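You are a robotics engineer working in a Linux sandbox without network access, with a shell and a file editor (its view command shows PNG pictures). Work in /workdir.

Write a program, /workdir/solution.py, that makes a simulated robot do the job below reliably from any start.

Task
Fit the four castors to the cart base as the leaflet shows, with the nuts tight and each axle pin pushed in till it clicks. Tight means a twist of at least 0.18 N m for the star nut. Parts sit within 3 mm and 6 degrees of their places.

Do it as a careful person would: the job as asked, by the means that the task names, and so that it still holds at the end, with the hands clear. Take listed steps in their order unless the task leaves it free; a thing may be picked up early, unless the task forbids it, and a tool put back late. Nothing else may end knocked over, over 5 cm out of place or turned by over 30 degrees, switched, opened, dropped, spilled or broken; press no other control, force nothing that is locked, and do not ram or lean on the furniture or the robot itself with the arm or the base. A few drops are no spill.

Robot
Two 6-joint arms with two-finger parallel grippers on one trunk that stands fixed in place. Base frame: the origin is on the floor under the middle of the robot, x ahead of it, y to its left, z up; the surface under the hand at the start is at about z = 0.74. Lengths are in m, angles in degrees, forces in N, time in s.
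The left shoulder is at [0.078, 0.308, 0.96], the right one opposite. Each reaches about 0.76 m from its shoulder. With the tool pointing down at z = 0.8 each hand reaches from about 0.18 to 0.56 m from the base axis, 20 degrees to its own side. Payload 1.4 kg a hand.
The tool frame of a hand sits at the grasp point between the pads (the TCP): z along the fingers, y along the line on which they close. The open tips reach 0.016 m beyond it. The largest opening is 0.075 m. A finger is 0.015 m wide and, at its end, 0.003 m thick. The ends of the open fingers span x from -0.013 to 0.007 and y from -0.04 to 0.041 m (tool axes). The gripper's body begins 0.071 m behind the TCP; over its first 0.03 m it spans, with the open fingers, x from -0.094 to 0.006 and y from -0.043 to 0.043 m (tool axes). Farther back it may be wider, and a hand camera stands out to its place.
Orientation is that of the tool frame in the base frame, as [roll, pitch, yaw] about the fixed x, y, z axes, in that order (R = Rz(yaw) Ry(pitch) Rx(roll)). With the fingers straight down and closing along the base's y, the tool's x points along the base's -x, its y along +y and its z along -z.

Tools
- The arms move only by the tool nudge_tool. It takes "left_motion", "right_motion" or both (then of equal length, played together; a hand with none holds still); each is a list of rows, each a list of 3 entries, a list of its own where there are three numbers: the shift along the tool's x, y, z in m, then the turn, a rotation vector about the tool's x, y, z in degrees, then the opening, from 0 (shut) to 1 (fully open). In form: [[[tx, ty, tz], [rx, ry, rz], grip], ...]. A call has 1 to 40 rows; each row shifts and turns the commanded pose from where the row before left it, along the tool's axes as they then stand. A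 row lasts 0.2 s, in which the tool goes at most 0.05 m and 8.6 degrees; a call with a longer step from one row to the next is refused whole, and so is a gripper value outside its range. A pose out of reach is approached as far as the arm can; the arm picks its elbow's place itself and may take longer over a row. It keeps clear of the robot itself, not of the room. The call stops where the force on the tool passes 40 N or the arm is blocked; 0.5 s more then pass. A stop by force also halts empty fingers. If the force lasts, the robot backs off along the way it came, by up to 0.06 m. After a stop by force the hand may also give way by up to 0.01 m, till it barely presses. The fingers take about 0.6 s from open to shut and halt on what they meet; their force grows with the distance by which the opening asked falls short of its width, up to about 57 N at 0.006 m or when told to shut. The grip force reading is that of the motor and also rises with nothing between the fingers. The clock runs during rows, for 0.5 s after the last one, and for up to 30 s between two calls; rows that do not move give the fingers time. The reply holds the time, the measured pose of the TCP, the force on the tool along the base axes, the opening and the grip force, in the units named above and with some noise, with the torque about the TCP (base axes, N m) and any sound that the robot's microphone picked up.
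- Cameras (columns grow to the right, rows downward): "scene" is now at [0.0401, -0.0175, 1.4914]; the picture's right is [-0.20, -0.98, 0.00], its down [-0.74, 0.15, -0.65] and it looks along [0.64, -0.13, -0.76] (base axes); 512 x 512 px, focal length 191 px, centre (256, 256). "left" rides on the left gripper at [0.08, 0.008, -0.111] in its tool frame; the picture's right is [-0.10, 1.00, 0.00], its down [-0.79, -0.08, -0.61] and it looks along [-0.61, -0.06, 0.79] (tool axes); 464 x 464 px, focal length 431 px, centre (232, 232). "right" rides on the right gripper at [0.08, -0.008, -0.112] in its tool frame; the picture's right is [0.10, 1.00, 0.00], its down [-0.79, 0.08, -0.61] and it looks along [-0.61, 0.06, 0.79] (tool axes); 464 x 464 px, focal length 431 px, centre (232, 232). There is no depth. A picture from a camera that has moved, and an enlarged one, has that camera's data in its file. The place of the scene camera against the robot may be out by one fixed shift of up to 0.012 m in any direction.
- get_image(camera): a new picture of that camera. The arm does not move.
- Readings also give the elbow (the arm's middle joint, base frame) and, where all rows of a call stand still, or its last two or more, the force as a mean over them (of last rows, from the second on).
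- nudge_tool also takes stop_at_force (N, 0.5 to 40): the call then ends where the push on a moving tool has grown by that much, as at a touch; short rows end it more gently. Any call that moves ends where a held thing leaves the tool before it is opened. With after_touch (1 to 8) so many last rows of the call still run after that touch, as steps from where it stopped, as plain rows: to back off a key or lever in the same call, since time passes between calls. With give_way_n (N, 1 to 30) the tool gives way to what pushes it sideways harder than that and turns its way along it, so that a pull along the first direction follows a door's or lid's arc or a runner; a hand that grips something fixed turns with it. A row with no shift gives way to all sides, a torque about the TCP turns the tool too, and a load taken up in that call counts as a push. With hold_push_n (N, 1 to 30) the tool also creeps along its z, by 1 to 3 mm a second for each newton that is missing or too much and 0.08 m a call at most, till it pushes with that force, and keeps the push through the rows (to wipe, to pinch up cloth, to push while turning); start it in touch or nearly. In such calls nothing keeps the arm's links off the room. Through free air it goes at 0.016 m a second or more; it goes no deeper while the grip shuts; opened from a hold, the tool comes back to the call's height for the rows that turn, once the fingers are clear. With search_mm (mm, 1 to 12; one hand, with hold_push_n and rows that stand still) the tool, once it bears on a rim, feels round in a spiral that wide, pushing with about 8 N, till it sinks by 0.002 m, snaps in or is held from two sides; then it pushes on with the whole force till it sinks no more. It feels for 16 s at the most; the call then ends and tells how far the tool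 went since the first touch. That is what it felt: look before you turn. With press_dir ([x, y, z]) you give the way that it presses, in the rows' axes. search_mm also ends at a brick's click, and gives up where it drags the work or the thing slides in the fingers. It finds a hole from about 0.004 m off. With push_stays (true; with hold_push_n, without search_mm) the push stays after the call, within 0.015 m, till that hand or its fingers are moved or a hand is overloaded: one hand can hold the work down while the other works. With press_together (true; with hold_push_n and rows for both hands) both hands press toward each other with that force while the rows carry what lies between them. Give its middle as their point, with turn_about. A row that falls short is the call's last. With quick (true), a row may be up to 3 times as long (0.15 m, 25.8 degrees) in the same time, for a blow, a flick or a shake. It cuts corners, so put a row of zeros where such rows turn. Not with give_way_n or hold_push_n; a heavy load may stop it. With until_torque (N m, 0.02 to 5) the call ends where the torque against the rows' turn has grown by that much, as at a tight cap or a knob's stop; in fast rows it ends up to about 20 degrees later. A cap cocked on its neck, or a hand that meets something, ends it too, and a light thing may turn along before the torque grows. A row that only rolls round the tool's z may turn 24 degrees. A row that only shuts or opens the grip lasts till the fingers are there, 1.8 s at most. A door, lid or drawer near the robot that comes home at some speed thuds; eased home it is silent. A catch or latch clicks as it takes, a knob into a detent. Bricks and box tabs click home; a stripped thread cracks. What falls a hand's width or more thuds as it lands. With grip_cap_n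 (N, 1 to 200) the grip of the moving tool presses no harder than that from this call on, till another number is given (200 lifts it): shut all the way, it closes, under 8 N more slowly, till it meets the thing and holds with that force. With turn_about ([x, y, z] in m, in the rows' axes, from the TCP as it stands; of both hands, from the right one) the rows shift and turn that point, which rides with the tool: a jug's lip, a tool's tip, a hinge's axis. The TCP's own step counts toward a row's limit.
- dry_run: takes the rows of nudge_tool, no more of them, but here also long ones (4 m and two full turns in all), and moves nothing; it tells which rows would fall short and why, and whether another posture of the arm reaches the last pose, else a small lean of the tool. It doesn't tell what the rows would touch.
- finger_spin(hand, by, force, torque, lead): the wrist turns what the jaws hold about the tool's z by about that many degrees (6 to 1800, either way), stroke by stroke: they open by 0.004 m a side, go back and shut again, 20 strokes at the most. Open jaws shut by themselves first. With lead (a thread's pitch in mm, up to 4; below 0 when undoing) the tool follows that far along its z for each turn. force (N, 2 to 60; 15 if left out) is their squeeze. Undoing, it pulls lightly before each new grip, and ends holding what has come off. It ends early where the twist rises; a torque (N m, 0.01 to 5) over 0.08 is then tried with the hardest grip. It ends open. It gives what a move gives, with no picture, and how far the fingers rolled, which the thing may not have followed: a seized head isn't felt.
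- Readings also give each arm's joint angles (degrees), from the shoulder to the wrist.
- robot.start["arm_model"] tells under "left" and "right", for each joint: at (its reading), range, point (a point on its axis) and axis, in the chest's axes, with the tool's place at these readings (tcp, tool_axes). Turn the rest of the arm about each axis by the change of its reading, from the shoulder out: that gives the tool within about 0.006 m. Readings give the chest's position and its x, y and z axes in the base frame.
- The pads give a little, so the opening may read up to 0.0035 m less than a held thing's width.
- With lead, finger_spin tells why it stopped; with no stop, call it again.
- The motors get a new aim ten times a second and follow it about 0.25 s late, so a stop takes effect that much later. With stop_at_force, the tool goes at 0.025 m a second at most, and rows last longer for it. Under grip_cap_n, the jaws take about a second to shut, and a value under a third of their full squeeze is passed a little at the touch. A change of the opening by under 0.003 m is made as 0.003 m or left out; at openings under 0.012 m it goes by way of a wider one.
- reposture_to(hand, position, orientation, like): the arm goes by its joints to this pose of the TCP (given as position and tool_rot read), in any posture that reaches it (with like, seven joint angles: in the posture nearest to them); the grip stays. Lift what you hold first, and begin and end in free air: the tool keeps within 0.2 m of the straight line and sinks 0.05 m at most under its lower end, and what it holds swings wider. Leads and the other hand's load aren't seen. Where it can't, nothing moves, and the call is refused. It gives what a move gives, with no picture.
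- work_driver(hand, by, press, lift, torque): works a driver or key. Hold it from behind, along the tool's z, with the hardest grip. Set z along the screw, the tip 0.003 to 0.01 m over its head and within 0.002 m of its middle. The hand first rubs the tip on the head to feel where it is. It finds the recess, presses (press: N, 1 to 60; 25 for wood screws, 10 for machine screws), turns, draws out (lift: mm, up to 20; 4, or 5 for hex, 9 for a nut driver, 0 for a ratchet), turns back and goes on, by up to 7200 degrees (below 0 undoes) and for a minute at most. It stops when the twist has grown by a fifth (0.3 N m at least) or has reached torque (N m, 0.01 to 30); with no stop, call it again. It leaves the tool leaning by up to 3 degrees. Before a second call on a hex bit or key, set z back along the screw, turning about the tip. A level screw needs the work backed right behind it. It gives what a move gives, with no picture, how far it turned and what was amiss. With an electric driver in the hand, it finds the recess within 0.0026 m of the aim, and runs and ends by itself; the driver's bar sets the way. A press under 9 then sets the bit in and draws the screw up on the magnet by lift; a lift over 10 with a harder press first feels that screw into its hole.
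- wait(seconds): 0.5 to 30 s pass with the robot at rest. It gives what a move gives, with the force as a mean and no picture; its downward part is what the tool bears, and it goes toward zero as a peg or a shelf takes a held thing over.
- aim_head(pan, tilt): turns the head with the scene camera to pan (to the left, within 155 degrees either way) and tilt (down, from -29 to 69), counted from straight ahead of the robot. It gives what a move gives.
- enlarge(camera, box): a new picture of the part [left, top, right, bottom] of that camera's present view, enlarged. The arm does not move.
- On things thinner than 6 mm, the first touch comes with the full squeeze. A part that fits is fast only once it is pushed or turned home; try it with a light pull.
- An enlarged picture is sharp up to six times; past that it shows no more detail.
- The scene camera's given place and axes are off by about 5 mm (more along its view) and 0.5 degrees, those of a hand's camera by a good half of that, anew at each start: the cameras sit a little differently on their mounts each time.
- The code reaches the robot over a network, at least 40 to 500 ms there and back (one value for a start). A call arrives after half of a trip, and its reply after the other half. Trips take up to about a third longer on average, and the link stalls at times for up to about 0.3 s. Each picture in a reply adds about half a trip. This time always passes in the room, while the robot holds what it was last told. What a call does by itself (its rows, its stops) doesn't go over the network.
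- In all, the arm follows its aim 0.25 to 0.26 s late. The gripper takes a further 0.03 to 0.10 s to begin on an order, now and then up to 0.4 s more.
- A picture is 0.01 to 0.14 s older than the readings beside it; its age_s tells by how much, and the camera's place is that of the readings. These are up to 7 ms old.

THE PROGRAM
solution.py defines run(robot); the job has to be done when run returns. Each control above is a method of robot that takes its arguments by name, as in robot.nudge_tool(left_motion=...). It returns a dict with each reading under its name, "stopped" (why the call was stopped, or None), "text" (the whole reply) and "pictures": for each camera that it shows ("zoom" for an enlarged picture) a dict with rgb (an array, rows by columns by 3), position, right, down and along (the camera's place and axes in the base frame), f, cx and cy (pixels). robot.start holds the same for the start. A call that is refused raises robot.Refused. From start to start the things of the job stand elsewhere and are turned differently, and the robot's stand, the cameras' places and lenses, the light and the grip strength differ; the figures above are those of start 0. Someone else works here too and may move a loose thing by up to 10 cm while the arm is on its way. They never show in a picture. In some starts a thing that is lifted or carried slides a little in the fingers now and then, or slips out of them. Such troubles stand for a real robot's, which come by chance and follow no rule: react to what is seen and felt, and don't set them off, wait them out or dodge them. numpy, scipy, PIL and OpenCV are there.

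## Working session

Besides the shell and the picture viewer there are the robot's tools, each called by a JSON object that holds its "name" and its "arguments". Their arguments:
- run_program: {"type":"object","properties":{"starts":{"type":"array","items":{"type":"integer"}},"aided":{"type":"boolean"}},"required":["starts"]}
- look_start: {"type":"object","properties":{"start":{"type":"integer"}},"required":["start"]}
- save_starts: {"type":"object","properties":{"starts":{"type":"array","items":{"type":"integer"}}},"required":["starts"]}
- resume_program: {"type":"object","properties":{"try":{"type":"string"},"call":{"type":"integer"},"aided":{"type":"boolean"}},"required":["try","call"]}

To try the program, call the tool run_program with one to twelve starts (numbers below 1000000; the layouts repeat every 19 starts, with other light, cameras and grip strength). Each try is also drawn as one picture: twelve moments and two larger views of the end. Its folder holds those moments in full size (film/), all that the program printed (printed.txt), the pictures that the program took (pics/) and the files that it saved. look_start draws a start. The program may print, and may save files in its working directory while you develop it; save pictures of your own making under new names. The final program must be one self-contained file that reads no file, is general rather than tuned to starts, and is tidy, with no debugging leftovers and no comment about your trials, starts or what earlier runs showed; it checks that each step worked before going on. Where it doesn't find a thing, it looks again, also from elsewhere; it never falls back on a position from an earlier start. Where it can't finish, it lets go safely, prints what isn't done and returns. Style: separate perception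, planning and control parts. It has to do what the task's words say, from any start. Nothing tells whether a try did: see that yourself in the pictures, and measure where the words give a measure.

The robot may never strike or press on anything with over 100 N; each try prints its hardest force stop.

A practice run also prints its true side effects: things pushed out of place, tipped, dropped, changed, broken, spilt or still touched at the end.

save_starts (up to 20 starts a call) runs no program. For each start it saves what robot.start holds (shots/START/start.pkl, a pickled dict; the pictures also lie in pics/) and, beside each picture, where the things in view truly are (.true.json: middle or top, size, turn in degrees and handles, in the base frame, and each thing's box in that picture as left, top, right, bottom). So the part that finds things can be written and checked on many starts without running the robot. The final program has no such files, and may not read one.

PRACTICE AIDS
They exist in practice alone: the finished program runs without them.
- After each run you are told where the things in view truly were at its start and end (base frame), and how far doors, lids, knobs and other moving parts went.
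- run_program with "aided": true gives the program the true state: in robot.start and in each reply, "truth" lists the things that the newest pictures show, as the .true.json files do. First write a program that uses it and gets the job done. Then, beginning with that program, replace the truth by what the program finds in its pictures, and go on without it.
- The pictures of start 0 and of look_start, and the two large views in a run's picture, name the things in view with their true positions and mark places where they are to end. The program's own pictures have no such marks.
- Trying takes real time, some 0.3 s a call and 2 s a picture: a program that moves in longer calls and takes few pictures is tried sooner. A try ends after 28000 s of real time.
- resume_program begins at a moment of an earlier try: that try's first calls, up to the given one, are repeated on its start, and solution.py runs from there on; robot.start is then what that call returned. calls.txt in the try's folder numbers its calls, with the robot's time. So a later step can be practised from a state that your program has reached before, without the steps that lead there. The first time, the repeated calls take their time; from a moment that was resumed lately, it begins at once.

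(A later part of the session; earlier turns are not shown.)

```bash
cd /workdir && cat src/p7_job.py
```

```text
# ---------------------------------------------------------------- control: the job

def feeling(*radii):
    """Sideways offsets with which a part that is held back feels for its place."""
    return [np.zeros(2)] * 3 + [spot[:2] * MM for radius in radii for spot in lathe([(radius, 0)], sides=6)]


FEEDS = dict(   # how far the command may run ahead, how near is in place, and the way to feel round
    pad=(4 * MM, 1.5 * MM, feeling(1.5)), fork=(4 * MM, 1.5 * MM, feeling(1.5)), nut=(4 * MM, 2 * MM, feeling(.8, 1.5)),
    wheel=(4 * MM, 1.5 * MM, feeling(1.5)), pin=(12 * MM, 3 * MM, feeling(1.5)))
THREAD_PITCH = 1 * MM
PIN_HOME_GAP = (PIN_HEAD + CHEEK + CATCH) * MM


class Job:
    def __init__(self, robot):
        self.world = World(robot, {hand: Chain(robot.start, hand) for hand in HANDS})
        self.planner = Planner(self.world)
        self.arms = {hand: Arm(robot, hand, self.world.tools[hand]) for hand in HANDS}
        self.chosen = None

    # -- getting about

    def look(self, arm, sought=None):
        return self.world.look(arm.hand, arm.gap, sought)

    def travel(self, arm, goal, gap=None):
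        """Takes the tool to a pose over everything in the way, with the other arm drawn back."""
        for other in self.arms.values():
            if other is not arm:
                self.park(other)
        self.carry(arm, goal, gap)

    def carry(self, arm, goal, gap=None):
        start = arm.tool.T
        way = self.planner.way(arm.hand, goal, max(arm.gap, gap or 0))
        if way[0, 2, 3] > start[2, 3] + 5 * MM and not arm.follow(line(start, way[0])):
            raise Trouble("the hand was stopped as it rose")
        arm.opening = arm.opening if gap is None else gap
        if not arm.follow(way, line(way[-1], goal), stride=.025 if self.world.held(arm.hand) else arm.STRIDE):
            raise Trouble("the hand was stopped on its way")

    def park(self, arm):
        if arm.parked:
            return
        azimuth = (40 if arm.hand == "left" else -35) * DEG
        goal = pose(hanging(azimuth), np.r_[arm.chain.root[:2] + .14 * np.array([np.cos(azimuth), np.sin(azimuth)]), .94])
        if self.world.board.lost:
            arm.follow(arm.chain.between(arm.tool.T, goal, np.linspace(0, 1, 21)))
        else:
            self.carry(arm, goal)
        arm.parked = True

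    def survey(self):
        for arm in self.arms.values():
            self.park(arm)
        scores = self.world.survey()
        DEBUG("survey", " ".join("%s:%.2f" % (t.kind, s) for t, s in scores.items()), "lost", [p.kind for p in self.world.parts if p.lost])
        return scores

    def hunt(self, part):
        """Looks for a lost part with the hand cameras, beginning where it was last."""
        last = part.middle
        places = sorted(self.world.grid((-.12, .1), np.arange(-.5, .51, .2)), key=lambda p: np.linalg.norm(p - last))
        for point in [last] + places:
            hand, goal = self.planner.lookout(point)
            self.travel(self.arms[hand], goal, .07)
            if self.look(self.arms[hand], part)[part]:
                return
        raise Trouble("a %s is nowhere to be seen" % part.kind)

    def close_in(self, arm, goal, direction, end=0., sought=None):
        """Runs up along a line to a distance from a goal, which is measured anew on the way."""
        if not arm.slide(backed(goal(), end + RUN_UP, direction), .015):
            raise Trouble("the hand was stopped as it came near")
        arm.glide(goal(), direction, end + RUN_UP, end + RUN_UP / 2)
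        self.look(arm, sought)
        if sought and sought.lost:
            raise Trouble("a %s is no longer in sight" % sought.kind)
        return arm.glide(goal(), direction, end + RUN_UP / 2, end)

    def hover(self, arm, part, local, gap, height):
        """Brings open fingers over a place on a loose part; tells whether the part is still where it was."""
        before = part.T
        self.travel(arm, backed(before @ local, height), gap)
        self.look(arm, part)
        if part.lost:
            self.world.lose(self.world.lay(part, before))
            self.world.mirages.append((part.kind, part.middle))
            raise Trouble("a %s is no longer where it was" % part.kind)
        change = difference(nearest_like(part.kind, part.T, before), before)
        DEBUG("hover change", change / spread(1, 1))
        return np.linalg.norm(change[:3]) < .01 and np.linalg.norm(change[3:]) < 8 * DEG

    def check_base(self, arm):
        self.look(arm, self.world.base)
        if self.world.base.lost:
            raise Trouble("the base has moved")

    def withdraw(self, arm, gap):
        arm.set_gap(gap)
        arm.slide(backed(arm.tool.T, .045))

    # -- bringing things within reach

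    def rake(self, part, gap, hand, behind, way):
        """Draws a part nearer over the board with the tips of the open fingers."""
        arm, local, planned = self.arms[hand], inv(part.T) @ behind, part.T
        if not self.hover(arm, part, local, gap, .05):
            return

        def goal():
            return shift(*part.T[:3, 3] - planned[:3, 3]) @ behind

        self.close_in(arm, goal, UP, sought=part)
        length, outward = min(np.linalg.norm(way), .11), -way / np.linalg.norm(way)
        short = arm.glide(backed(goal(), -length, outward), outward, length, 0, .01, .015)
        self.world.lay(part, backed(part.T, min(0, short + 6 * MM - length), outward), 8, 10)
        clear = backed(arm.tool.T, 6 * MM, outward)
        arm.follow(line(arm.tool.T, clear), line(clear, backed(clear, .06, UP)))
        self.look(arm, part)

    def pull_base(self, goal):
        """Takes the base by its two near pegs and slides it to a pose."""
        base, grips = self.world.base, self.planner.base_handles()
        arms = {self.arms[hand]: grip for hand, grip in grips.items()}
        for arm, grip in arms.items():
            self.carry(arm, backed(base.T @ grip.T, .07), .035)
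            self.check_base(arm)
        for arm, grip in arms.items():
            self.close_in(arm, lambda: base.T @ grip.T, UP, sought=base)
        drive({arm: arm.rows([arm.aim] * 5, [0] * 5) for arm in arms})
        DEBUG("base gaps", [arm.gap / MM for arm in arms])
        if all(arm.gap > 2 * MM for arm in arms):
            held = {arm: inv(base.T) @ arm.tool.T for arm in arms}
            for T in list(line(base.T, goal)) + [goal] * 2:
                aims = {arm: arm.chain.inverse(arm.aim) + .7 * (arm.joints(T @ held[arm]) - arm.tool.q) for arm in arms}
                if not drive({arm: arm.rows(line(arm.aim, arm.chain.forward(aims[arm]))[1::2]) for arm in arms}):
                    break
            drive({arm: arm.rows(line(arm.aim, arm.read)[1::2]) for arm in arms})
            seen = [arm.tool.T @ inv(held[arm]) @ grip.T for arm, grip in arms.items()]
            was = [base.T @ grip.T for grip in arms.values()]
            R = turn("z", heading(seen[0][:3, 3] - seen[1][:3, 3]) - heading(was[0][:3, 3] - was[1][:3, 3]))
            move = (np.mean(seen, 0)[:3, 3] - R @ np.mean(was, 0)[:3, 3]) * (1, 1, 0)
            self.world.lay(base, pose(R, move) @ base.T, 4, 2)
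        drive({arm: arm.rows([arm.aim] * 3, [.035] * 3) for arm in arms})
        for arm in arms:
            arm.slide(backed(arm.tool.T, .06, UP))
        for arm in arms:
            self.check_base(arm)
        DEBUG("dragged", difference(base.T, goal) / spread(1, 1))

    def bring_base(self):
        """Pulls the base to where the hands reach all of its corners; tells whether it is there already."""
        base, planner = self.world.base, self.planner
        if base.lost:
            self.survey()
        goal = planner.base_goal()
        DEBUG("base", base.T[:2, 3], planner.base_cost(base.T), "goal", goal[:2, 3], planner.base_cost(goal))
        if planner.base_cost(base.T) < planner.base_cost(goal) + 1.5:
            return True
        self.pull_base(goal)

    # -- taking and leaving parts

    def fetch(self, site):
        """Takes up a part for a site, or does something that brings one within reach."""
        world, planner = self.world, self.planner
        lost = [p for p in world.parts if p.kind == site.kind and p.lost]
        if lost:
            self.survey()
        parts = sorted((p for p in world.loose() if p.kind == site.kind), key=lambda p: (p is not self.chosen, p.T[0, 3]))
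        if self.chosen in lost and self.chosen.lost or not parts:
            self.chosen, part = None, self.chosen if self.chosen in lost else lost[0]
            return self.hunt(part)
        for part in parts:
            leg = planner.route(part, site)
            if leg:
                self.chosen = part
                return self.take(part, leg)
        for part in parts:
            gap = dict(pad=40, nut=12).get(part.kind, 20) * MM
            blocker = planner.blocker(part, site)
            leg, sweep = blocker and planner.route(blocker, None), planner.sweep(part, gap)
            if sweep:
                self.chosen = part
                return self.rake(part, gap, *sweep)
            if leg:
                return self.take(blocker, leg)
        self.survey()
        raise Trouble("no %s can be got at" % site.kind)

    def take(self, part, leg):
        arm, grip, planned = self.arms[leg.hand], leg.grip, part.T
        if not self.hover(arm, part, leg.take, grip.opening, .06):
            return

        def goal():
            return nearest_like(part.kind, part.T, planned) @ leg.take

        self.close_in(arm, goal, way_out(goal()), sought=part)
        arm.set_gap(0, 5)
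        DEBUG("gripped", part.kind, "gap %.1f" % (arm.gap / MM))
        if not grip.holds(arm.gap):
            self.withdraw(arm, grip.opening)
            part.loosen(spread((4, 4, 0), (0, 0, 8)))
            raise Trouble("the fingers did not close on the %s" % part.kind)
        found = nearest_like(part.kind, part.T, planned)
        like = min(likenesses(part.kind, 72), key=lambda L: np.abs(L @ grip.T - leg.take)[:3, :3].sum())
        slack = (inv(arm.tool.T) @ found @ leg.take)[:3, 3] * (1, 0, 1)
        part.put(arm.tool.T @ shift(*slack) @ inv(like @ grip.T) @ inv(found) @ part.T, arm.tool, spread((1.5, .4, 1.5), (2, 4, 2)))
        part.score, arm.grip = SURE, grip
        if not arm.slide(backed(arm.tool.T, .03), .012):
            raise Trouble("the %s did not come up" % part.kind)

    def check_hold(self, arm, part):
        if not arm.grip.holds(arm.gap):
            self.world.lose(part)
            arm.set_gap(arm.grip.opening)
            raise Trouble("the %s slipped out" % part.kind)

    def deliver(self, arm, part, site):
        """Takes a held part to the site, or to a place on its way there or out of the way."""
        self.check_hold(arm, part)
        seen = self.look(arm)[part] > CLEAR[part.kind]
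        DEBUG("held", part.kind, "%.2f" % part.score, "gap %.1f" % (arm.gap / MM), "vs grip", difference(nearest_like(part.kind, part.local, inv(arm.grip.T)), inv(arm.grip.T)) / spread(1, 1))
        leg = seen and part.kind == site.kind and self.planner.route(part, site, (arm.hand, arm.grip.as_held(part)))
        if leg and leg.final and self.enter(arm, part, site, leg):
            return self.release(arm, part, site)
        if not leg or leg.final:
            leg = self.planner.route(part, None, (arm.hand, arm.grip.as_held(part)))
        if not leg:
            raise Trouble("there is no place to put the %s down" % part.kind)
        self.put_down(arm, part, leg)

    def put_down(self, arm, part, leg):
        world = self.world
        place = inv(world.board.T) @ leg.goal

        def goal():
            return leg.tool_pose(part, world.board.T @ place)

        self.travel(arm, backed(goal(), RUN_UP + 5 * MM, UP))
        self.check_hold(arm, part)
        self.look(arm)
        arm.glide(goal(), UP, RUN_UP, 2 * MM)
        arm.feed(goal(), UP, 3 * MM, .03, [])
        self.check_hold(arm, part)
        T = part.T
        arm.set_gap(arm.grip.opening)
        world.lay(part, world.lying(part.kind, nearest_like(part.kind, leg.goal, T)[:3, :3], apply(T, part.shape.centre)))
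        arm.slide(backed(arm.tool.T, .045))
        self.look(arm, part)

    # -- fitting parts

    def enter(self, arm, part, site, leg):
        """Brings a held part to its site and into it; tells whether it went in."""
        gate, direction, (lag, enough, feel) = GATES[part.kind] + 2 * MM, way_in(site), FEEDS[part.kind]

        def goal():
            return leg.tool_pose(part, release_pose(site))

        self.travel(arm, backed(backed(goal(), gate + RUN_UP, direction), 15 * MM, UP))
        self.check_hold(arm, part)
        self.check_base(arm)
        for _ in range(3):
            self.close_in(arm, goal, direction, gate)
            self.check_hold(arm, part)
            self.look(arm)
            DEBUG("gate", part.kind, site.misfit(part.T)[0] / MM, "%.1f" % (site.misfit(part.T)[1] / DEG))
            for _ in range(2):
                arm.feed(goal(), direction, lag, enough, feel)
                self.check_hold(arm, part)
                self.look(arm)
                left = (part.T[:3, 3] - release_pose(site)[:3, 3]) @ direction
                DEBUG("entered", part.kind, "left %.1f" % (left / MM), site.misfit(part.T)[0] / MM, "%.1f" % (site.misfit(part.T)[1] / DEG))
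                if left < enough:
                    return True
            arm.slide(backed(goal(), gate + RUN_UP + 8 * MM, direction), .012)
            self.check_hold(arm, part)
            self.check_base(arm)
        return False

    def release(self, arm, part, site):
        """Lets go of a part that has gone in, and sees that it stays there."""
        T = part.T
        arm.set_gap(arm.grip.opening)
        site.part = part.put(T if part.kind == "pin" else nearest_like(part.kind, release_pose(site), T), site.parent, spread(1.2, 2))
        arm.slide(backed(arm.tool.T, .045))
        score, (offset, angle) = self.look(arm).get(part), site.misfit(part.T)
        DEBUG("placed", part.kind, score, offset / MM, "%.1f" % (angle / DEG))
        if part.kind in ("pad", "fork") and score is not None:
            if score < CLEAR[part.kind] or np.linalg.norm(offset) > 2.5 * MM or angle > 4 * DEG:
                self.undo(site, score > CLEAR[part.kind])
        site.done = part.kind in ("pad", "fork", "wheel")

    def undo(self, site, seen):
        """Takes note that a part is not in its place after all."""
        self.chosen, site.part, site.done = site.part, None, False
        self.world.lay(self.chosen, self.chosen.T).loosen(spread(1, 2))
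        self.chosen.lost = not seen
        raise Trouble("the %s does not sit in its place" % site.kind)

    def tighten(self, site):
        """Runs a nut down its stud, stroke by stroke, and tightens it."""
        nut, (hand, grip, first, last) = site.part, self.planner.arc(site)
        arm, height = self.arms[hand], site.misfit(nut.T)[0][2]

        def at(angle, drop=0.):
            return backed(site.T @ pose(turn("z", angle)) @ grip.T, height - np.asarray(drop)[..., None], UP)

        def turned():
            return np.pi / 2 - wrap(heading((grip.T @ inv(at(first)) @ arm.tool.T @ inv(grip.T))[:3, 0]) + np.pi / 2)

        def measure():
            nut.put(backed(nearest_like("nut", site.T, nut.T), height, UP), self.world.base, 0)
            if self.look(arm, nut)[nut] < CLEAR["nut"]:
                self.withdraw(arm, grip.opening)
                if self.look(arm, nut)[nut] < CLEAR["nut"]:
                    self.undo(site, False)
                raise Trouble("the nut was not in sight")
            DEBUG("nut height %.1f seen" % (height / MM), site.misfit(nut.T)[0] / MM)
            return np.clip(site.misfit(nut.T)[0][2], 0, NUT_PROUD)

        self.travel(arm, backed(at(first), .045), grip.opening)
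        self.check_base(arm)
        height = measure()
        self.close_in(arm, lambda: at(first), way_out(at(first)))
        angles, lead = np.linspace(first, last, 13), (first - last) / (2 * np.pi) * THREAD_PITCH
        for stroke in range(int(2 * NUT_PROUD / lead)):
            if stroke % 3 == 2:
                height = (height + measure()) / 2
            arm.home_in(at(first))
            arm.set_gap(0, 3)
            press = 4 * MM * (height > NUT_PROUD - MM)
            DEBUG("stroke", stroke, "gap %.1f" % (arm.gap / MM), difference(arm.tool.T, at(first)) / spread(1, 1))
            drops = np.minimum(np.linspace(0, 4, 13), 1) * press + np.linspace(0, lead, 13)
            free = arm.swing(at(angles, drops), until_torque=.3)
            DEBUG("  end", free, "turned %.0f" % (turned() / DEG), "twist", arm.twist, "u6 %.2f" % ((arm.chain.inverse(arm.aim) - arm.tool.q)[5] / DEG), difference(arm.tool.T, at(first - turned(), lead)) / spread(1, 1))
            height = max(0, height - turned() / (2 * np.pi) * THREAD_PITCH)
            if not free and self.wrench(arm, at, first - turned()):
                self.withdraw(arm, grip.opening)
                site.done = measure() < 1.5 * MM
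                return
            arm.set_gap(grip.opening, 3)
            arm.swing(at(np.linspace(last if free else first - turned(), first, 13), np.linspace(press * free, 0, 13)))
        self.withdraw(arm, grip.opening)
        raise Trouble("the nut does not get tight")

    @staticmethod
    def wrench(arm, at, angle):
        """Turns a nut that has come to its seat a little further; tells whether it then takes enough twist."""
        twists, step = [], 3 * DEG
        for k in range(7):
            arm.swing(at(angle - step * np.array([k, k + 1])), pause=2)
            twists.append(arm.twist)
            DEBUG("  wrench", arm.twist, "u", (arm.chain.inverse(arm.aim) - arm.tool.q) / DEG)
            if k > 2 and np.mean(twists[-2:]) > .42:
                break
        arm.play([arm.read] * 2)
        return np.mean(twists[-2:]) > .3

    def squeeze(self, site):
        """Presses a pin home between the fingers, against the catch on the far cheek."""
        fork, pin = site.parent, site.part
        hand, grip = self.planner.choose(fork, SQUEEZES)
        arm = self.arms[hand]

        def goal():
            return fork.T @ grip.T

        self.travel(arm, backed(goal(), .045), grip.opening)
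        self.check_base(arm)
        self.close_in(arm, goal, way_out(goal()))
        home = arm.chain.forward(arm.chain.inverse(arm.aim) + arm.joints(fork.T @ shift(y=-PIN_PROUD / 2) @ grip.T) - arm.tool.q)
        arm.play([arm.aim] * 3 + list(line(arm.aim, home)[1::2]) + [home] * 4, np.array([64, 58, 55, 52, 49, 46, 43, 30, 0, 0, 0]) * MM)
        gap, clicked = arm.gap, "snap" in arm.text
        DEBUG("squeezed gap %.1f" % (gap / MM), clicked)
        self.withdraw(arm, 66 * MM)
        if gap < PIN_HOME_GAP - 6 * MM and not clicked:
            if self.look(arm).get(pin, 0) < CLEAR["pin"]:
                self.undo(site, False)
            raise Trouble("the fingers missed the pin")
        pin.put(backed(nearest_like("pin", site.T, pin.T), max(0, gap - PIN_HOME_GAP), way_in(site)), fork, spread(.5, 1))
        site.done = clicked or gap < PIN_HOME_GAP + .5 * MM

    # -- the whole

    def advance(self, site):
        """Does the next thing that a site needs; tells whether it is done."""
        world = self.world
        holding = [(arm, world.held(hand)) for hand, arm in self.arms.items() if world.held(hand)]
        if world.base.lost:
            self.survey()
        elif holding:
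            self.deliver(*holding[0], site)
        elif site.part is None:
            self.fetch(site)
        else:
            (self.tighten if site.kind == "nut" else self.squeeze)(site)
        return site.done

    @staticmethod
    def persist(step, *args, tries=24, troubles=7):
        """Repeats a step until it tells that it is done."""
        reason = "it took too many goes"
        for _ in range(tries):
            try:
                if step(*args):
                    return
            except Trouble as trouble:
                DEBUG("TROUBLE", trouble)
                reason, troubles = trouble, troubles - 1
                if not troubles:
                    break
        raise Trouble(reason)

    def order(self, kind):
        """The sites of one step, the far ones first."""
        middle = self.world.base.T[0, 3]
        return sorted((s for s in self.world.sites if s.kind == kind), key=lambda s: (s.T[0, 3] < middle, s.T[1, 3]))

    def assemble(self):
        self.persist(self.bring_base, tries=6)
        for kind in STEPS:
            for site in self.order(kind):
                self.persist(self.advance, site)
            self.survey()
```

```bash
cd /workdir && sed -n 185,252p src/p2_shapes.py; sed -n 1,45p src/p3_vision.py
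```

```text
def finger_shape(side):
    shape = Shape()
    for rows in (FINGER[:4], FINGER[3:6], FINGER[5:]):
        corners = [(x, side * y, z) for z, front, back, inner, outer in rows
                   for x, y in ((front, inner), (front, outer), (back, inner), (back, inner + 2))]
        shape.solid(corners, DARK, 1.5, 0)
    return shape.done(lambda P: P[:, 2] > -23)


SHAPES = dict(board=board_shape(), base=base_shape(), pad=pad_shape(), fork=fork_shape(), nut=nut_shape(),
              wheel=wheel_shape(), pin=pin_shape(), cradle=cradle_shape(), rest=rest_shape())

HALF_TURNS = {axis: pose(turn(axis, np.pi)) for axis in "xyz"}
SYMMETRY = dict(   # the half turns that leave a thing as it is, and the axis about which any turn serves as well
    board=("z", None), base=("z", None), pad=("z", None), fork=("", None), nut=("", "z"), wheel=("z", "y"), pin=("", "x"))


def likenesses(kind, steps=24):
    flips, axis = SYMMETRY[kind]
    spins = pose(turn(axis, np.arange(steps) * 2 * np.pi / steps)) if axis else np.eye(4)[None]
    return np.concatenate([spins] + [HALF_TURNS[flip] @ spins for flip in flips])


def nearest_like(kind, goal, T):
    """Of the poses that serve as well as the goal, the one that is turned least from T."""
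    flips, axis = SYMMETRY[kind]
    options = [goal] + [goal @ HALF_TURNS[flip] for flip in flips]
    if axis:
        j, k = ("xyz".index(axis) + np.array([1, 2])) % 3
        offsets = [inv(G) @ T for G in options]
        options = [G @ pose(turn(axis, np.arctan2(D[k, j] - D[j, k], D[j, j] + D[k, k]))) for G, D in zip(options, offsets)]
    return max(options, key=lambda G: np.trace(G[:3, :3].T @ T[:3, :3]))


class Site:
    """The place of one part on the base, or on the fork that has been fitted there."""

    def __init__(self, kind, corner, carrier, mm, yaw=0.):
        self.kind, self.corner, self.carrier = kind, corner, carrier
        self.part, self.done = None, False
        self.local = pose(turn("z", yaw * DEG), np.array(mm) * MM)

    @property
    def parent(self):
        return self.carrier.part if isinstance(self.carrier, Site) else self.carrier

    @property
    def T(self):
        return (self.parent or self.carrier).T @ self.local

    def misfit(self, T):
        """Shift in the site's axes, and turn, by which a part at T is out of place."""
        D = inv(nearest_like(self.kind, self.T, T)) @ T
        return apply(inv(self.T), T[:3, 3]), np.linalg.norm(log_rot(D[:3, :3]))


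def leaflet_sites(base):
    """All sites in the leaflet's order of steps. Cheeks face outward; a pin goes in opposite the catch."""
    sites, top = [], BASE_TOP / MM
    for corner in ((1, 1), (1, -1), (-1, 1), (-1, -1)):
        (x, y), side = STUD * corner, corner[1]
        fork = Site("fork", corner, base, (x, y - side * FORK_HOLES[0], top + PAD_THICK), 90 * side)
        sites += [Site("pad", corner, base, (x, side * (STUD[1] + PEG[1]) / 2, top), 90), fork,
                  Site("nut", corner, base, (x, y, top + PAD_THICK + PLATE_THICK)),
                  Site("wheel", corner, fork, AXLE), Site("pin", corner, fork, AXLE + (0, CHEEK, 0), -90)]
    return sorted(sites, key=lambda site: STEPS.index(site.kind))


# ---------------------------------------------------------------- perception: what is believed

class Belief:
    """One Gaussian over the small corrections of every frame and joint."""

    def __init__(self):
        self.x, self.P = np.zeros(0), np.zeros((0, 0))

    def claim(self, count):
        self.x, self.P = np.pad(self.x, (0, count)), np.pad(self.P, (0, count))
        return np.arange(len(self.x) - count, len(self.x))

    def reset(self, index, sigma):
        self.x[index] = self.P[index] = self.P[:, index] = 0
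        self.loosen(index, sigma)

    def loosen(self, index, sigma):
        self.P[index, index] += np.square(sigma)


def spread(shift_mm, turn_deg):
    return np.r_[np.ones(3) * shift_mm * MM, np.ones(3) * turn_deg * DEG]


class Frame:
    """A pose that rides on a parent, known up to a correction in the belief; with a shape, a thing."""
    SWELL = dict(pin=.008, nut=.006, wheel=.003, fork=.002)   # how much larger or smaller light may make a thing look

    def __init__(self, belief, kind=None, shape=None):
        self.belief, self.index, self.swell = belief, belief.claim(6), belief.claim(1)
        self.kind, self.shape = kind, shape or SHAPES.get(kind)
        self.parent, self.anchor, self.cache = None, np.eye(4), (None, None)
        self.lost, self.sighted, self.score = True, False, 0.

    def put(self, T, parent, sigma):
        self.parent, self.anchor = parent, inv(parent.T) @ T if parent else T
        self.lost = self.sighted = False
        self.belief.reset(self.index, sigma)
        self.belief.reset(self.swell, self.SWELL.get(self.kind, 0))
        return self

    def loosen(self, sigma):
        self.belief.loosen(self.index, sigma)
```

```bash
cd /workdir && for f in dev/rec.py dev/dbg.py dev/main.py dev/off.py dev/ed.py dev/plantest.py dev/lg.sh dev/fv.sh dev/expb.sh; do echo "=== $f"; cat $f; done; ls dev runs surv
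```

```text
=== dev/rec.py


# ---- development only
import pickle, time, sys
np.set_printoptions(precision=2, suppress=True, linewidth=200)
class Rec:
    def __init__(s, robot):
        s._r = robot; s.start = robot.start; s.Refused = robot.Refused
        s.f = open('calls.pkl', 'wb'); s.n = 0; s.t0 = time.time()
        s._put('start', {}, robot.start)
    def _put(s, name, kw, r):
        r = dict(r)
        if r.get('pictures'):
            r['pictures'] = {k: dict(v, rgb=cv2.imencode('.png', np.ascontiguousarray(v['rgb']))[1].tobytes()) for k, v in r['pictures'].items()}
        pickle.dump((name, kw, r, time.time() - s.t0), s.f); s.f.flush()
    def __getattr__(s, name):
        fn = getattr(s._r, name)
        def call(**kw):
            r = fn(**kw); s.n += 1; s._put(name, kw, r); return r
        return call
=== dev/dbg.py


# ---- development only
import os
LOG=[None]
def DEBUG(*a):
    if LOG[0] is None: print(*a)
    else: print('[%d]'%LOG[1].n,*a,file=LOG[0],flush=True)
def SHOW(W,view,scores,blockers,focus):
    DEBUG('look',' '.join('%s%s:%.2f'%(t.kind,'*'*(t is focus),s) for t,s in scores.items()))
    if LOG[0] is None: return
    found=Fit(view,[b for b in blockers if b.kind not in('cradle','rest') and not b.lost],blockers).edges()
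    im=cv2.resize(np.clip(view.rgb*1.4,0,255).astype(np.uint8),None,fx=1.5,fy=1.5,interpolation=cv2.INTER_CUBIC)[:560]
    for t,e in found.items():
        for u,v in (e[:,3:5]*1.5).astype(int): im[max(0,v-1):v+1,max(0,u-1):u+1]=(255,0,255) if t is focus or t.parent in W.tools.values() else (0,255,255)
    os.makedirs('fits',exist_ok=True);cv2.imwrite('fits/%04d.jpg'%LOG[1].n,im[...,::-1],[1,88])

def HEARD(r):
    t=[l for l in r['text'].split('\n') if not l.startswith(('time:','left_','right_','chest','head pan','left joints','right joints','stops so far'))]
    if t or r['stopped']: DEBUG('HEARD',r['stopped'],t)
=== dev/main.py
import traceback
def WANTED(job,site):
    ok=site.kind in KINDS and (SITES is None or (int(site.T[0,3]>job.world.base.T[0,3]),int(site.T[1,3]>job.world.base.T[1,3])) in SITES)
    if ok: DEBUG('=====',site.kind,site.corner,site.T[:2,3]);CHECKPOINT(job)
    return ok
def CHECKPOINT(job):
    r=job.world.robot;job.world.robot=None
    for a in job.arms.values(): a.robot=None
    try: open('state_%04d.pkl'%r.n,'wb').write(dumps(job))
    except Exception as e: DEBUG('nocheck',e)
    job.world.robot=r
    for a in job.arms.values(): a.robot=r
import io,types
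class PK(pickle.Pickler):
    def persistent_id(s,o):
        if isinstance(o,type) and globals().get(o.__name__) is o and o.__module__==Job.__module__: return ('c',o.__name__)
        if isinstance(o,Shape):
            for k,v in SHAPES.items():
                if v is o: return ('s',k)
            return ('f',int(np.sign(o.centre[1])))
class UP_(pickle.Unpickler):
    def persistent_load(s,p): return globals()[p[1]] if p[0]=='c' else SHAPES[p[1]] if p[0]=='s' else finger_shape(p[1])
def dumps(o):
    if o.world.wide is not None: o.world.wide.maps={};o.world.wide.rgb=None;o.world.wide.slopes=None
    f=io.BytesIO();PK(f).dump(o);return f.getvalue()
def restore(path,robot):
    job=UP_(open(path,'rb')).load();job.world.robot=robot
    for a in job.arms.values(): a.robot=robot
    return job
def SUMMARY(job):
    return ' '.join(k+':'+''.join('+' if s.done else '-' for s in job.order(k)) for k in STEPS)
def run(robot):
    robot=Rec(robot);LOG[:]=[open('log.txt','w'),robot];fails=[]
    try:
        if STATE:
            robot.n=int(STATE[-8:-4]);job=restore(STATE,robot)
        else:
            job=Job(robot);job.persist(job.bring_base,tries=6)
        dead=set()
        for kind in STEPS:
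            todo=[s for s in job.order(kind) if not s.done and s.corner not in dead]
            for site in todo:
                if not WANTED(job,site): continue
                try: job.persist(job.advance,site)
                except Trouble as t:
                    DEBUG('FAILED',t);fails.append('%s@%d %s'%(kind,robot.n,t))
                    if kind in('pad','fork','wheel'): dead.add(site.corner)
                    if any(job.world.held(h) for h in HANDS) or len(fails)>3: raise
            if todo and kind in KINDS: job.survey()
        CHECKPOINT(job)
        for a in job.arms.values(): job.park(a)
    except Exception:
        DEBUG(traceback.format_exc());print(traceback.format_exc()[-200:])
    print(SUMMARY(job),fails,robot.n,'calls %.0f s'%(time.time()-robot.t0))
=== dev/off.py
"""offline helpers: import * after building the source parts"""
import sys,pickle,json,glob,time
from PIL import Image
import os
for f in sorted(glob.glob('/workdir/src/p*.py')): exec(compile(open(f).read(),f,'exec'))
np.set_printoptions(precision=2,suppress=True,linewidth=200)
def calls(d,pics=True):
    out=[];f=open((d if d.startswith('/') else '/workdir/runs/'+d)+'/calls.pkl','rb')
    while True:
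        try: c=pickle.load(f)
        except Exception: return out
        if pics: dec(c)
        out.append(c)
def dec(c):
    for v in (c[2].get('pictures') or {}).values():
        if isinstance(v['rgb'],bytes): v['rgb']=cv2.imdecode(np.frombuffer(v['rgb'],np.uint8),1)
    return c
def pic(c): return list(dec(c)[2]['pictures'].values())[0]
def readT(r,h): return pose(Rotation.from_euler('xyz',r[h+'_tool_rot'],degrees=True).as_matrix(),r[h+'_position'])
def tile(ims,cols,out='/workdir/pics/m.png',size=None):
    if size: ims=[cv2.resize(i,(size,int(size*i.shape[0]/i.shape[1])),interpolation=cv2.INTER_AREA) for i in ims]
    h=max(i.shape[0] for i in ims);w=max(i.shape[1] for i in ims)
    W=np.zeros((h*((len(ims)+cols-1)//cols),w*min(cols,len(ims)),3),np.uint8)
    for k,i in enumerate(ims):
        if i.ndim==2: i=np.dstack([i]*3)
        W[k//cols*h:k//cols*h+i.shape[0],k%cols*w:k%cols*w+i.shape[1]]=i
    Image.fromarray(W).save(out)
def crop(im,box,sc,gain=1,grid=10):
    l,t,r,b=box
    im=cv2.resize(im[t:b,l:r],None,fx=sc,fy=sc,interpolation=cv2.INTER_CUBIC)
    im=np.clip(im*float(gain),0,255).astype(np.uint8)
    for x in range((l//grid+1)*grid,r,grid):
        cv2.line(im,(int((x-l)*sc),0),(int((x-l)*sc),6),(255,255,0),1)
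        if x%(2*grid)==0: cv2.putText(im,str(x),(int((x-l)*sc)-10,18),0,.35,(255,255,0))
    for y in range((t//grid+1)*grid,b,grid):
        cv2.line(im,(0,int((y-t)*sc)),(6,int((y-t)*sc)),(255,255,0),1)
        if y%(2*grid)==0: cv2.putText(im,str(y),(8,int((y-t)*sc)+4),0,.35,(255,255,0))
    return im
def draw(view,found,sc=1,gain=1.):
    im=cv2.resize(np.clip(view.rgb*gain,0,255).astype(np.uint8),None,fx=sc,fy=sc,interpolation=cv2.INTER_CUBIC)
    for e in (found.values() if isinstance(found,dict) else found):
        for u,v,w in np.c_[e[:,3:5]*sc,e[:,8]]:
            if 0<=u<im.shape[1] and 0<=v<im.shape[0]: im[max(0,int(v)-1):int(v)+1,int(u)]=(255,0,255) if w==1 else (0,255,255)
    return im
exec(open("/workdir/dev/dbg.py").read())
NAMES={'cart base':'base','bumper pad':'pad','castor fork':'fork','castor wheel':'wheel','axle pin':'pin','star nut':'nut'}
def versus(W,truth,kinds=None):
    out=[]
    for t in truth:
        k=NAMES.get(t['name'])
        c=[p for p in W.known() if p.kind==k]
        if not c or kinds and k not in kinds: continue
        p=min(c,key=lambda p:np.linalg.norm(p.middle-t['centre']));out.append((k,(p.middle-t['centre'])*1e3,np.arccos(np.clip(p.T[2,2],-1,1))/DEG,t['tilt']))
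    return out
class Fake:
    def __init__(s,C): s.C=C;s.start=dec(C[0])[2];s.queue=[]
    def get_image(s,camera): return dec(s.queue.pop(0))[2]
    def enlarge(s,camera,box):
        if box[2]-box[0]>150:
            p=dict(pic(s.C[4]));l,t,r,b=box;k=512/(r-l)
            p.update(rgb=cv2.resize(p['rgb'][t:b,l:r],(512,512),interpolation=cv2.INTER_CUBIC),f=p['f']*k,cx=(p['cx']-l)*k,cy=(p['cy']-t)*k)
            return {'pictures':{'zoom':p}}
        s.n=getattr(s,'n',-1)+1;return dec(s.C[5+s.n%4])[2]
def state(run,n):
    src=open('/workdir/dev/main.py').read().split('def run(')[0];exec(src,globals())
    return restore('/workdir/runs/%s/state_%04d.pkl'%(run,n),None)
def topview(W,box,sc=2,out=None):
    t=Terrain(W);(i,j),(k,m)=t.cells(np.array([box[:2],box[2:]]));h=np.clip((t.heights[i:k,j:m]-.735)/.05,0,1)[::-1,::-1]
    return cv2.resize(cv2.applyColorMap((h*255).astype(np.uint8),cv2.COLORMAP_VIRIDIS)[...,::-1],None,fx=sc,fy=sc,interpolation=cv2.INTER_NEAREST)
_CALLS={}
def pre(run,n):
    """job, arm, sought just before call n (a look), with the robot set to give that picture"""
    if 'UP_' not in globals(): exec(open('/workdir/dev/main.py').read().split('def run(')[0],globals())
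    job,tag=UP_(open('/workdir/runs/%s/re/pre_%04d.pkl'%(run,n),'rb')).load()
    if run not in _CALLS: _CALLS.clear();_CALLS[run]=calls(run,False)
    C=_CALLS[run];it=iter(C[n:])
    def give(**k):
        c=next(it);r=dict(c[2]);r['pictures']={a:dict(b) for a,b in r['pictures'].items()};return dec((0,0,r))[2]
    job.world.robot=type('R',(),dict(get_image=staticmethod(give),enlarge=staticmethod(give)))
    return (job,*(tag or (None,None)))
def quiet(): LOG[:]=[open('/dev/null','w'),type('N',(),dict(n=0))];globals()['SHOW']=lambda *a:None
def looks(run): return sorted(int(f[-8:-4]) for f in glob.glob('/workdir/runs/%s/re/pre_*'%run))
=== dev/ed.py
def sub(f,a,b,n=1):
    f='/workdir/src/'+[x for x in __import__('os').listdir('/workdir/src') if x.startswith(f)][0]
    s=open(f).read();assert s.count(a)>=1,(f,a);assert n==0 or s.count(a)==n,(f,a,s.count(a));open(f,'w').write(s.replace(a,b))
def cut(f,a,z,b):
    "replace from the start of a up to (not including) z"
    f='/workdir/src/'+[x for x in __import__('os').listdir('/workdir/src') if x.startswith(f)][0]
    s=open(f).read();assert s.count(a)==1,(f,a,s.count(a));i=s.index(a);j=s.index(z,i+1) if z else len(s);open(f,'w').write(s[:i]+b+s[j:])
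=== dev/plantest.py
exec(open('/workdir/dev/off.py').read())
class L:
    s=''
    def write(l,t): l.s+=t
    def flush(l): pass
LOG[:]=[L(),type('N',(),dict(n=0))]
for d in sys.argv[1:]:
    C=calls('008_start'+d,False);F=Fake(C);F.queue=[C[4]];F.aim_head=lambda **k:0
    J=Job(F);W=J.world;P=J.planner;t=time.time();W.survey()
    out=['%s: %.0fs lost %d'%(d,time.time()-t,sum(p.lost for p in W.parts))]
    W.lay(W.base,P.base_goal())
    for k in STEPS:
        parts=sorted([p for p in W.parts if p.kind==k and not p.lost],key=lambda p:p.T[0,3]);out.append('|'+k)
        for site,p in zip(sorted([s for s in W.sites if s.kind==k],key=lambda s:(-round(s.T[0,3],1),s.T[1,3])),parts):
            t=time.time();leg=P.route(p,site)
            if leg: out.append('%s%d%s%s'%(leg.hand[0],leg.grip.tilt,'' if leg.final else '+',':'+LOG[0].s.split('total')[-1].split()[0]))
            else:
                sw=P.sweep(p,.04 if k=='pad' else .012);b=P.blocker(p,site)
                out.append('[%.2f %.2f sweep %s blocker %s]'%(*p.T[:2,3],sw and '%.0f'%(np.arccos(-sw[1][2,2])/DEG),b and b.kind))
            if time.time()-t>5: out.append('(%.0fs)'%(time.time()-t))
            p.put(site.T,site.parent,0);site.part=p
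            if k=='nut': h,g,a,b=P.arc(site);out[-1]+='/%s%d,%d'%(h[0],g.tilt,(a-b)/DEG+.5)
    print(' '.join(out),flush=True)
=== dev/lg.sh
#!/bin/bash
# lg.sh RUN FROM TO [all] : log lines, without glide/feed unless all
awk -v a=$2 -v b=$3 '{n=substr($1,2)+0} n>=a && n<=b' /workdir/runs/$1/log.txt | if [ -z "$4" ]; then grep -vE "glide|feed|stops so far"; else grep -v "stops so far"; fi | python3 -c "
import sys,re
for l in sys.stdin:
    l=l.rstrip()
    if ' look ' in l or ' survey ' in l:
        w=l.split();k=[x for x in w[2:] if '*' in x or x.startswith('base') or not ':' in x];o=[float(x.split(':')[1]) for x in w[2:] if ':' in x and x not in k]
        l=' '.join(w[:2]+k)+(' (%d others %.2f..%.2f)'%(len(o),min(o),max(o)) if o else '')
    l=re.sub(r' +',' ',l).replace('[ ','[').replace(' ]',']');l=re.sub(r'(\.\d\d)\d+',r'\1',l)
    print(l[:${W:-150}])
"
=== dev/fv.sh
#!/bin/bash
# fv.sh COLS SIZE RUN:N ... : montage of fit pictures
cd /workdir; python3 - "$@" <<'P'
import sys,cv2,numpy as np
c,s=int(sys.argv[1]),int(sys.argv[2]);ims=[];run=None
for a in sys.argv[3:]:
    if ':' in a: run,a=a.split(':')
    im=cv2.imread('runs/%s/fits/%04d.jpg'%(run,int(a)));im=cv2.resize(im,(s,s*560//696),interpolation=cv2.INTER_AREA);cv2.putText(im,run[4:]+' '+a,(3,14),0,.45,(0,255,255));ims.append(im)
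while len(ims)%c: ims.append(0*ims[0])
cv2.imwrite('pics/m.png',np.vstack([np.hstack(ims[i:i+c]) for i in range(0,len(ims),c)]))
P
=== dev/expb.sh
#!/bin/bash
# expb.sh FILE STATE
cd /workdir; cat src/p*.py dev/rec.py dev/dbg.py > solution.py; echo "KINDS=STEPS;SITES=None;STATE='/workdir/runs/$2.pkl'" >> solution.py; sed '/^def run/,$d' dev/main.py >> solution.py; cat dev/expc.py $1 >> solution.py; python3 -m py_compile solution.py
dev:
arm0.py
dbg.py
dimf.py
dims.py
ed.py
errmodel.py
exp1.py
exp2.py
exp3.py
exp4.py
exp5.py
exp6.py
exp7.py
expb.sh
expc.py
fit3.py
fitgeo.py
fv.sh
kin.py
lg.sh
main.py
off.py
plantest.py
rec.py
replay.py
tools.py
vis0.py

runs:
002_start0
003_start0
004_start0
005_start0
006_start0
006_start11
006_start15
006_start19
007_start0
007_start15
008_start0
008_start1
008_start12
008_start13
008_start14
008_start16
008_start18
008_start2
008_start29
008_start42
008_start7
008_start9
009_start0
010_start0
011_start14
011_start7
012_start14
012_start7
013_start14
014_start14
015_start14
016_start14
017_start14
018_start0
018_start1
018_start14
018_start16
018_start2
018_start7

surv:
0.pkl
1.pkl
12.pkl
13.pkl
14.pkl
16.pkl
18.pkl
2.pkl
29.pkl
42.pkl
7.pkl
9.pkl
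```

```bash
cd /workdir && grep -h "placed wheel\|placed pin\|placed nut" runs/018_start*/log.txt | cut -c1-70 | awk '{$1="";print}' | sort | awk 'NR%3==0' | head -30; grep -h "squeezed" runs/018_start*/log.txt | head -20
```

```text
 placed nut 0.6148084823169525 [ 0.48 -0.15 6.91] 0.4
 placed nut 0.6604530960615175 [ 0.06 -0.05 6.45] 0.2
 placed nut 0.6988276330785553 [-0.35 -0.02 6.9 ] 0.8
 placed wheel 0.5236152150396942 [ 0.16 0.07 -0.9 ] 0.1
 placed wheel 0.5934637908269763 [-0.56 -0.02 -0.69] 0.2
 placed wheel 0.6167649496604071 [-0.17 0.24 -0.79] 0.2
 placed wheel 0.700618483098339 [-0.36 -0.22 -0.49] 0.3
 placed wheel 0.7285293140199532 [-0.02 -0.12 -1.71] 0.2
```

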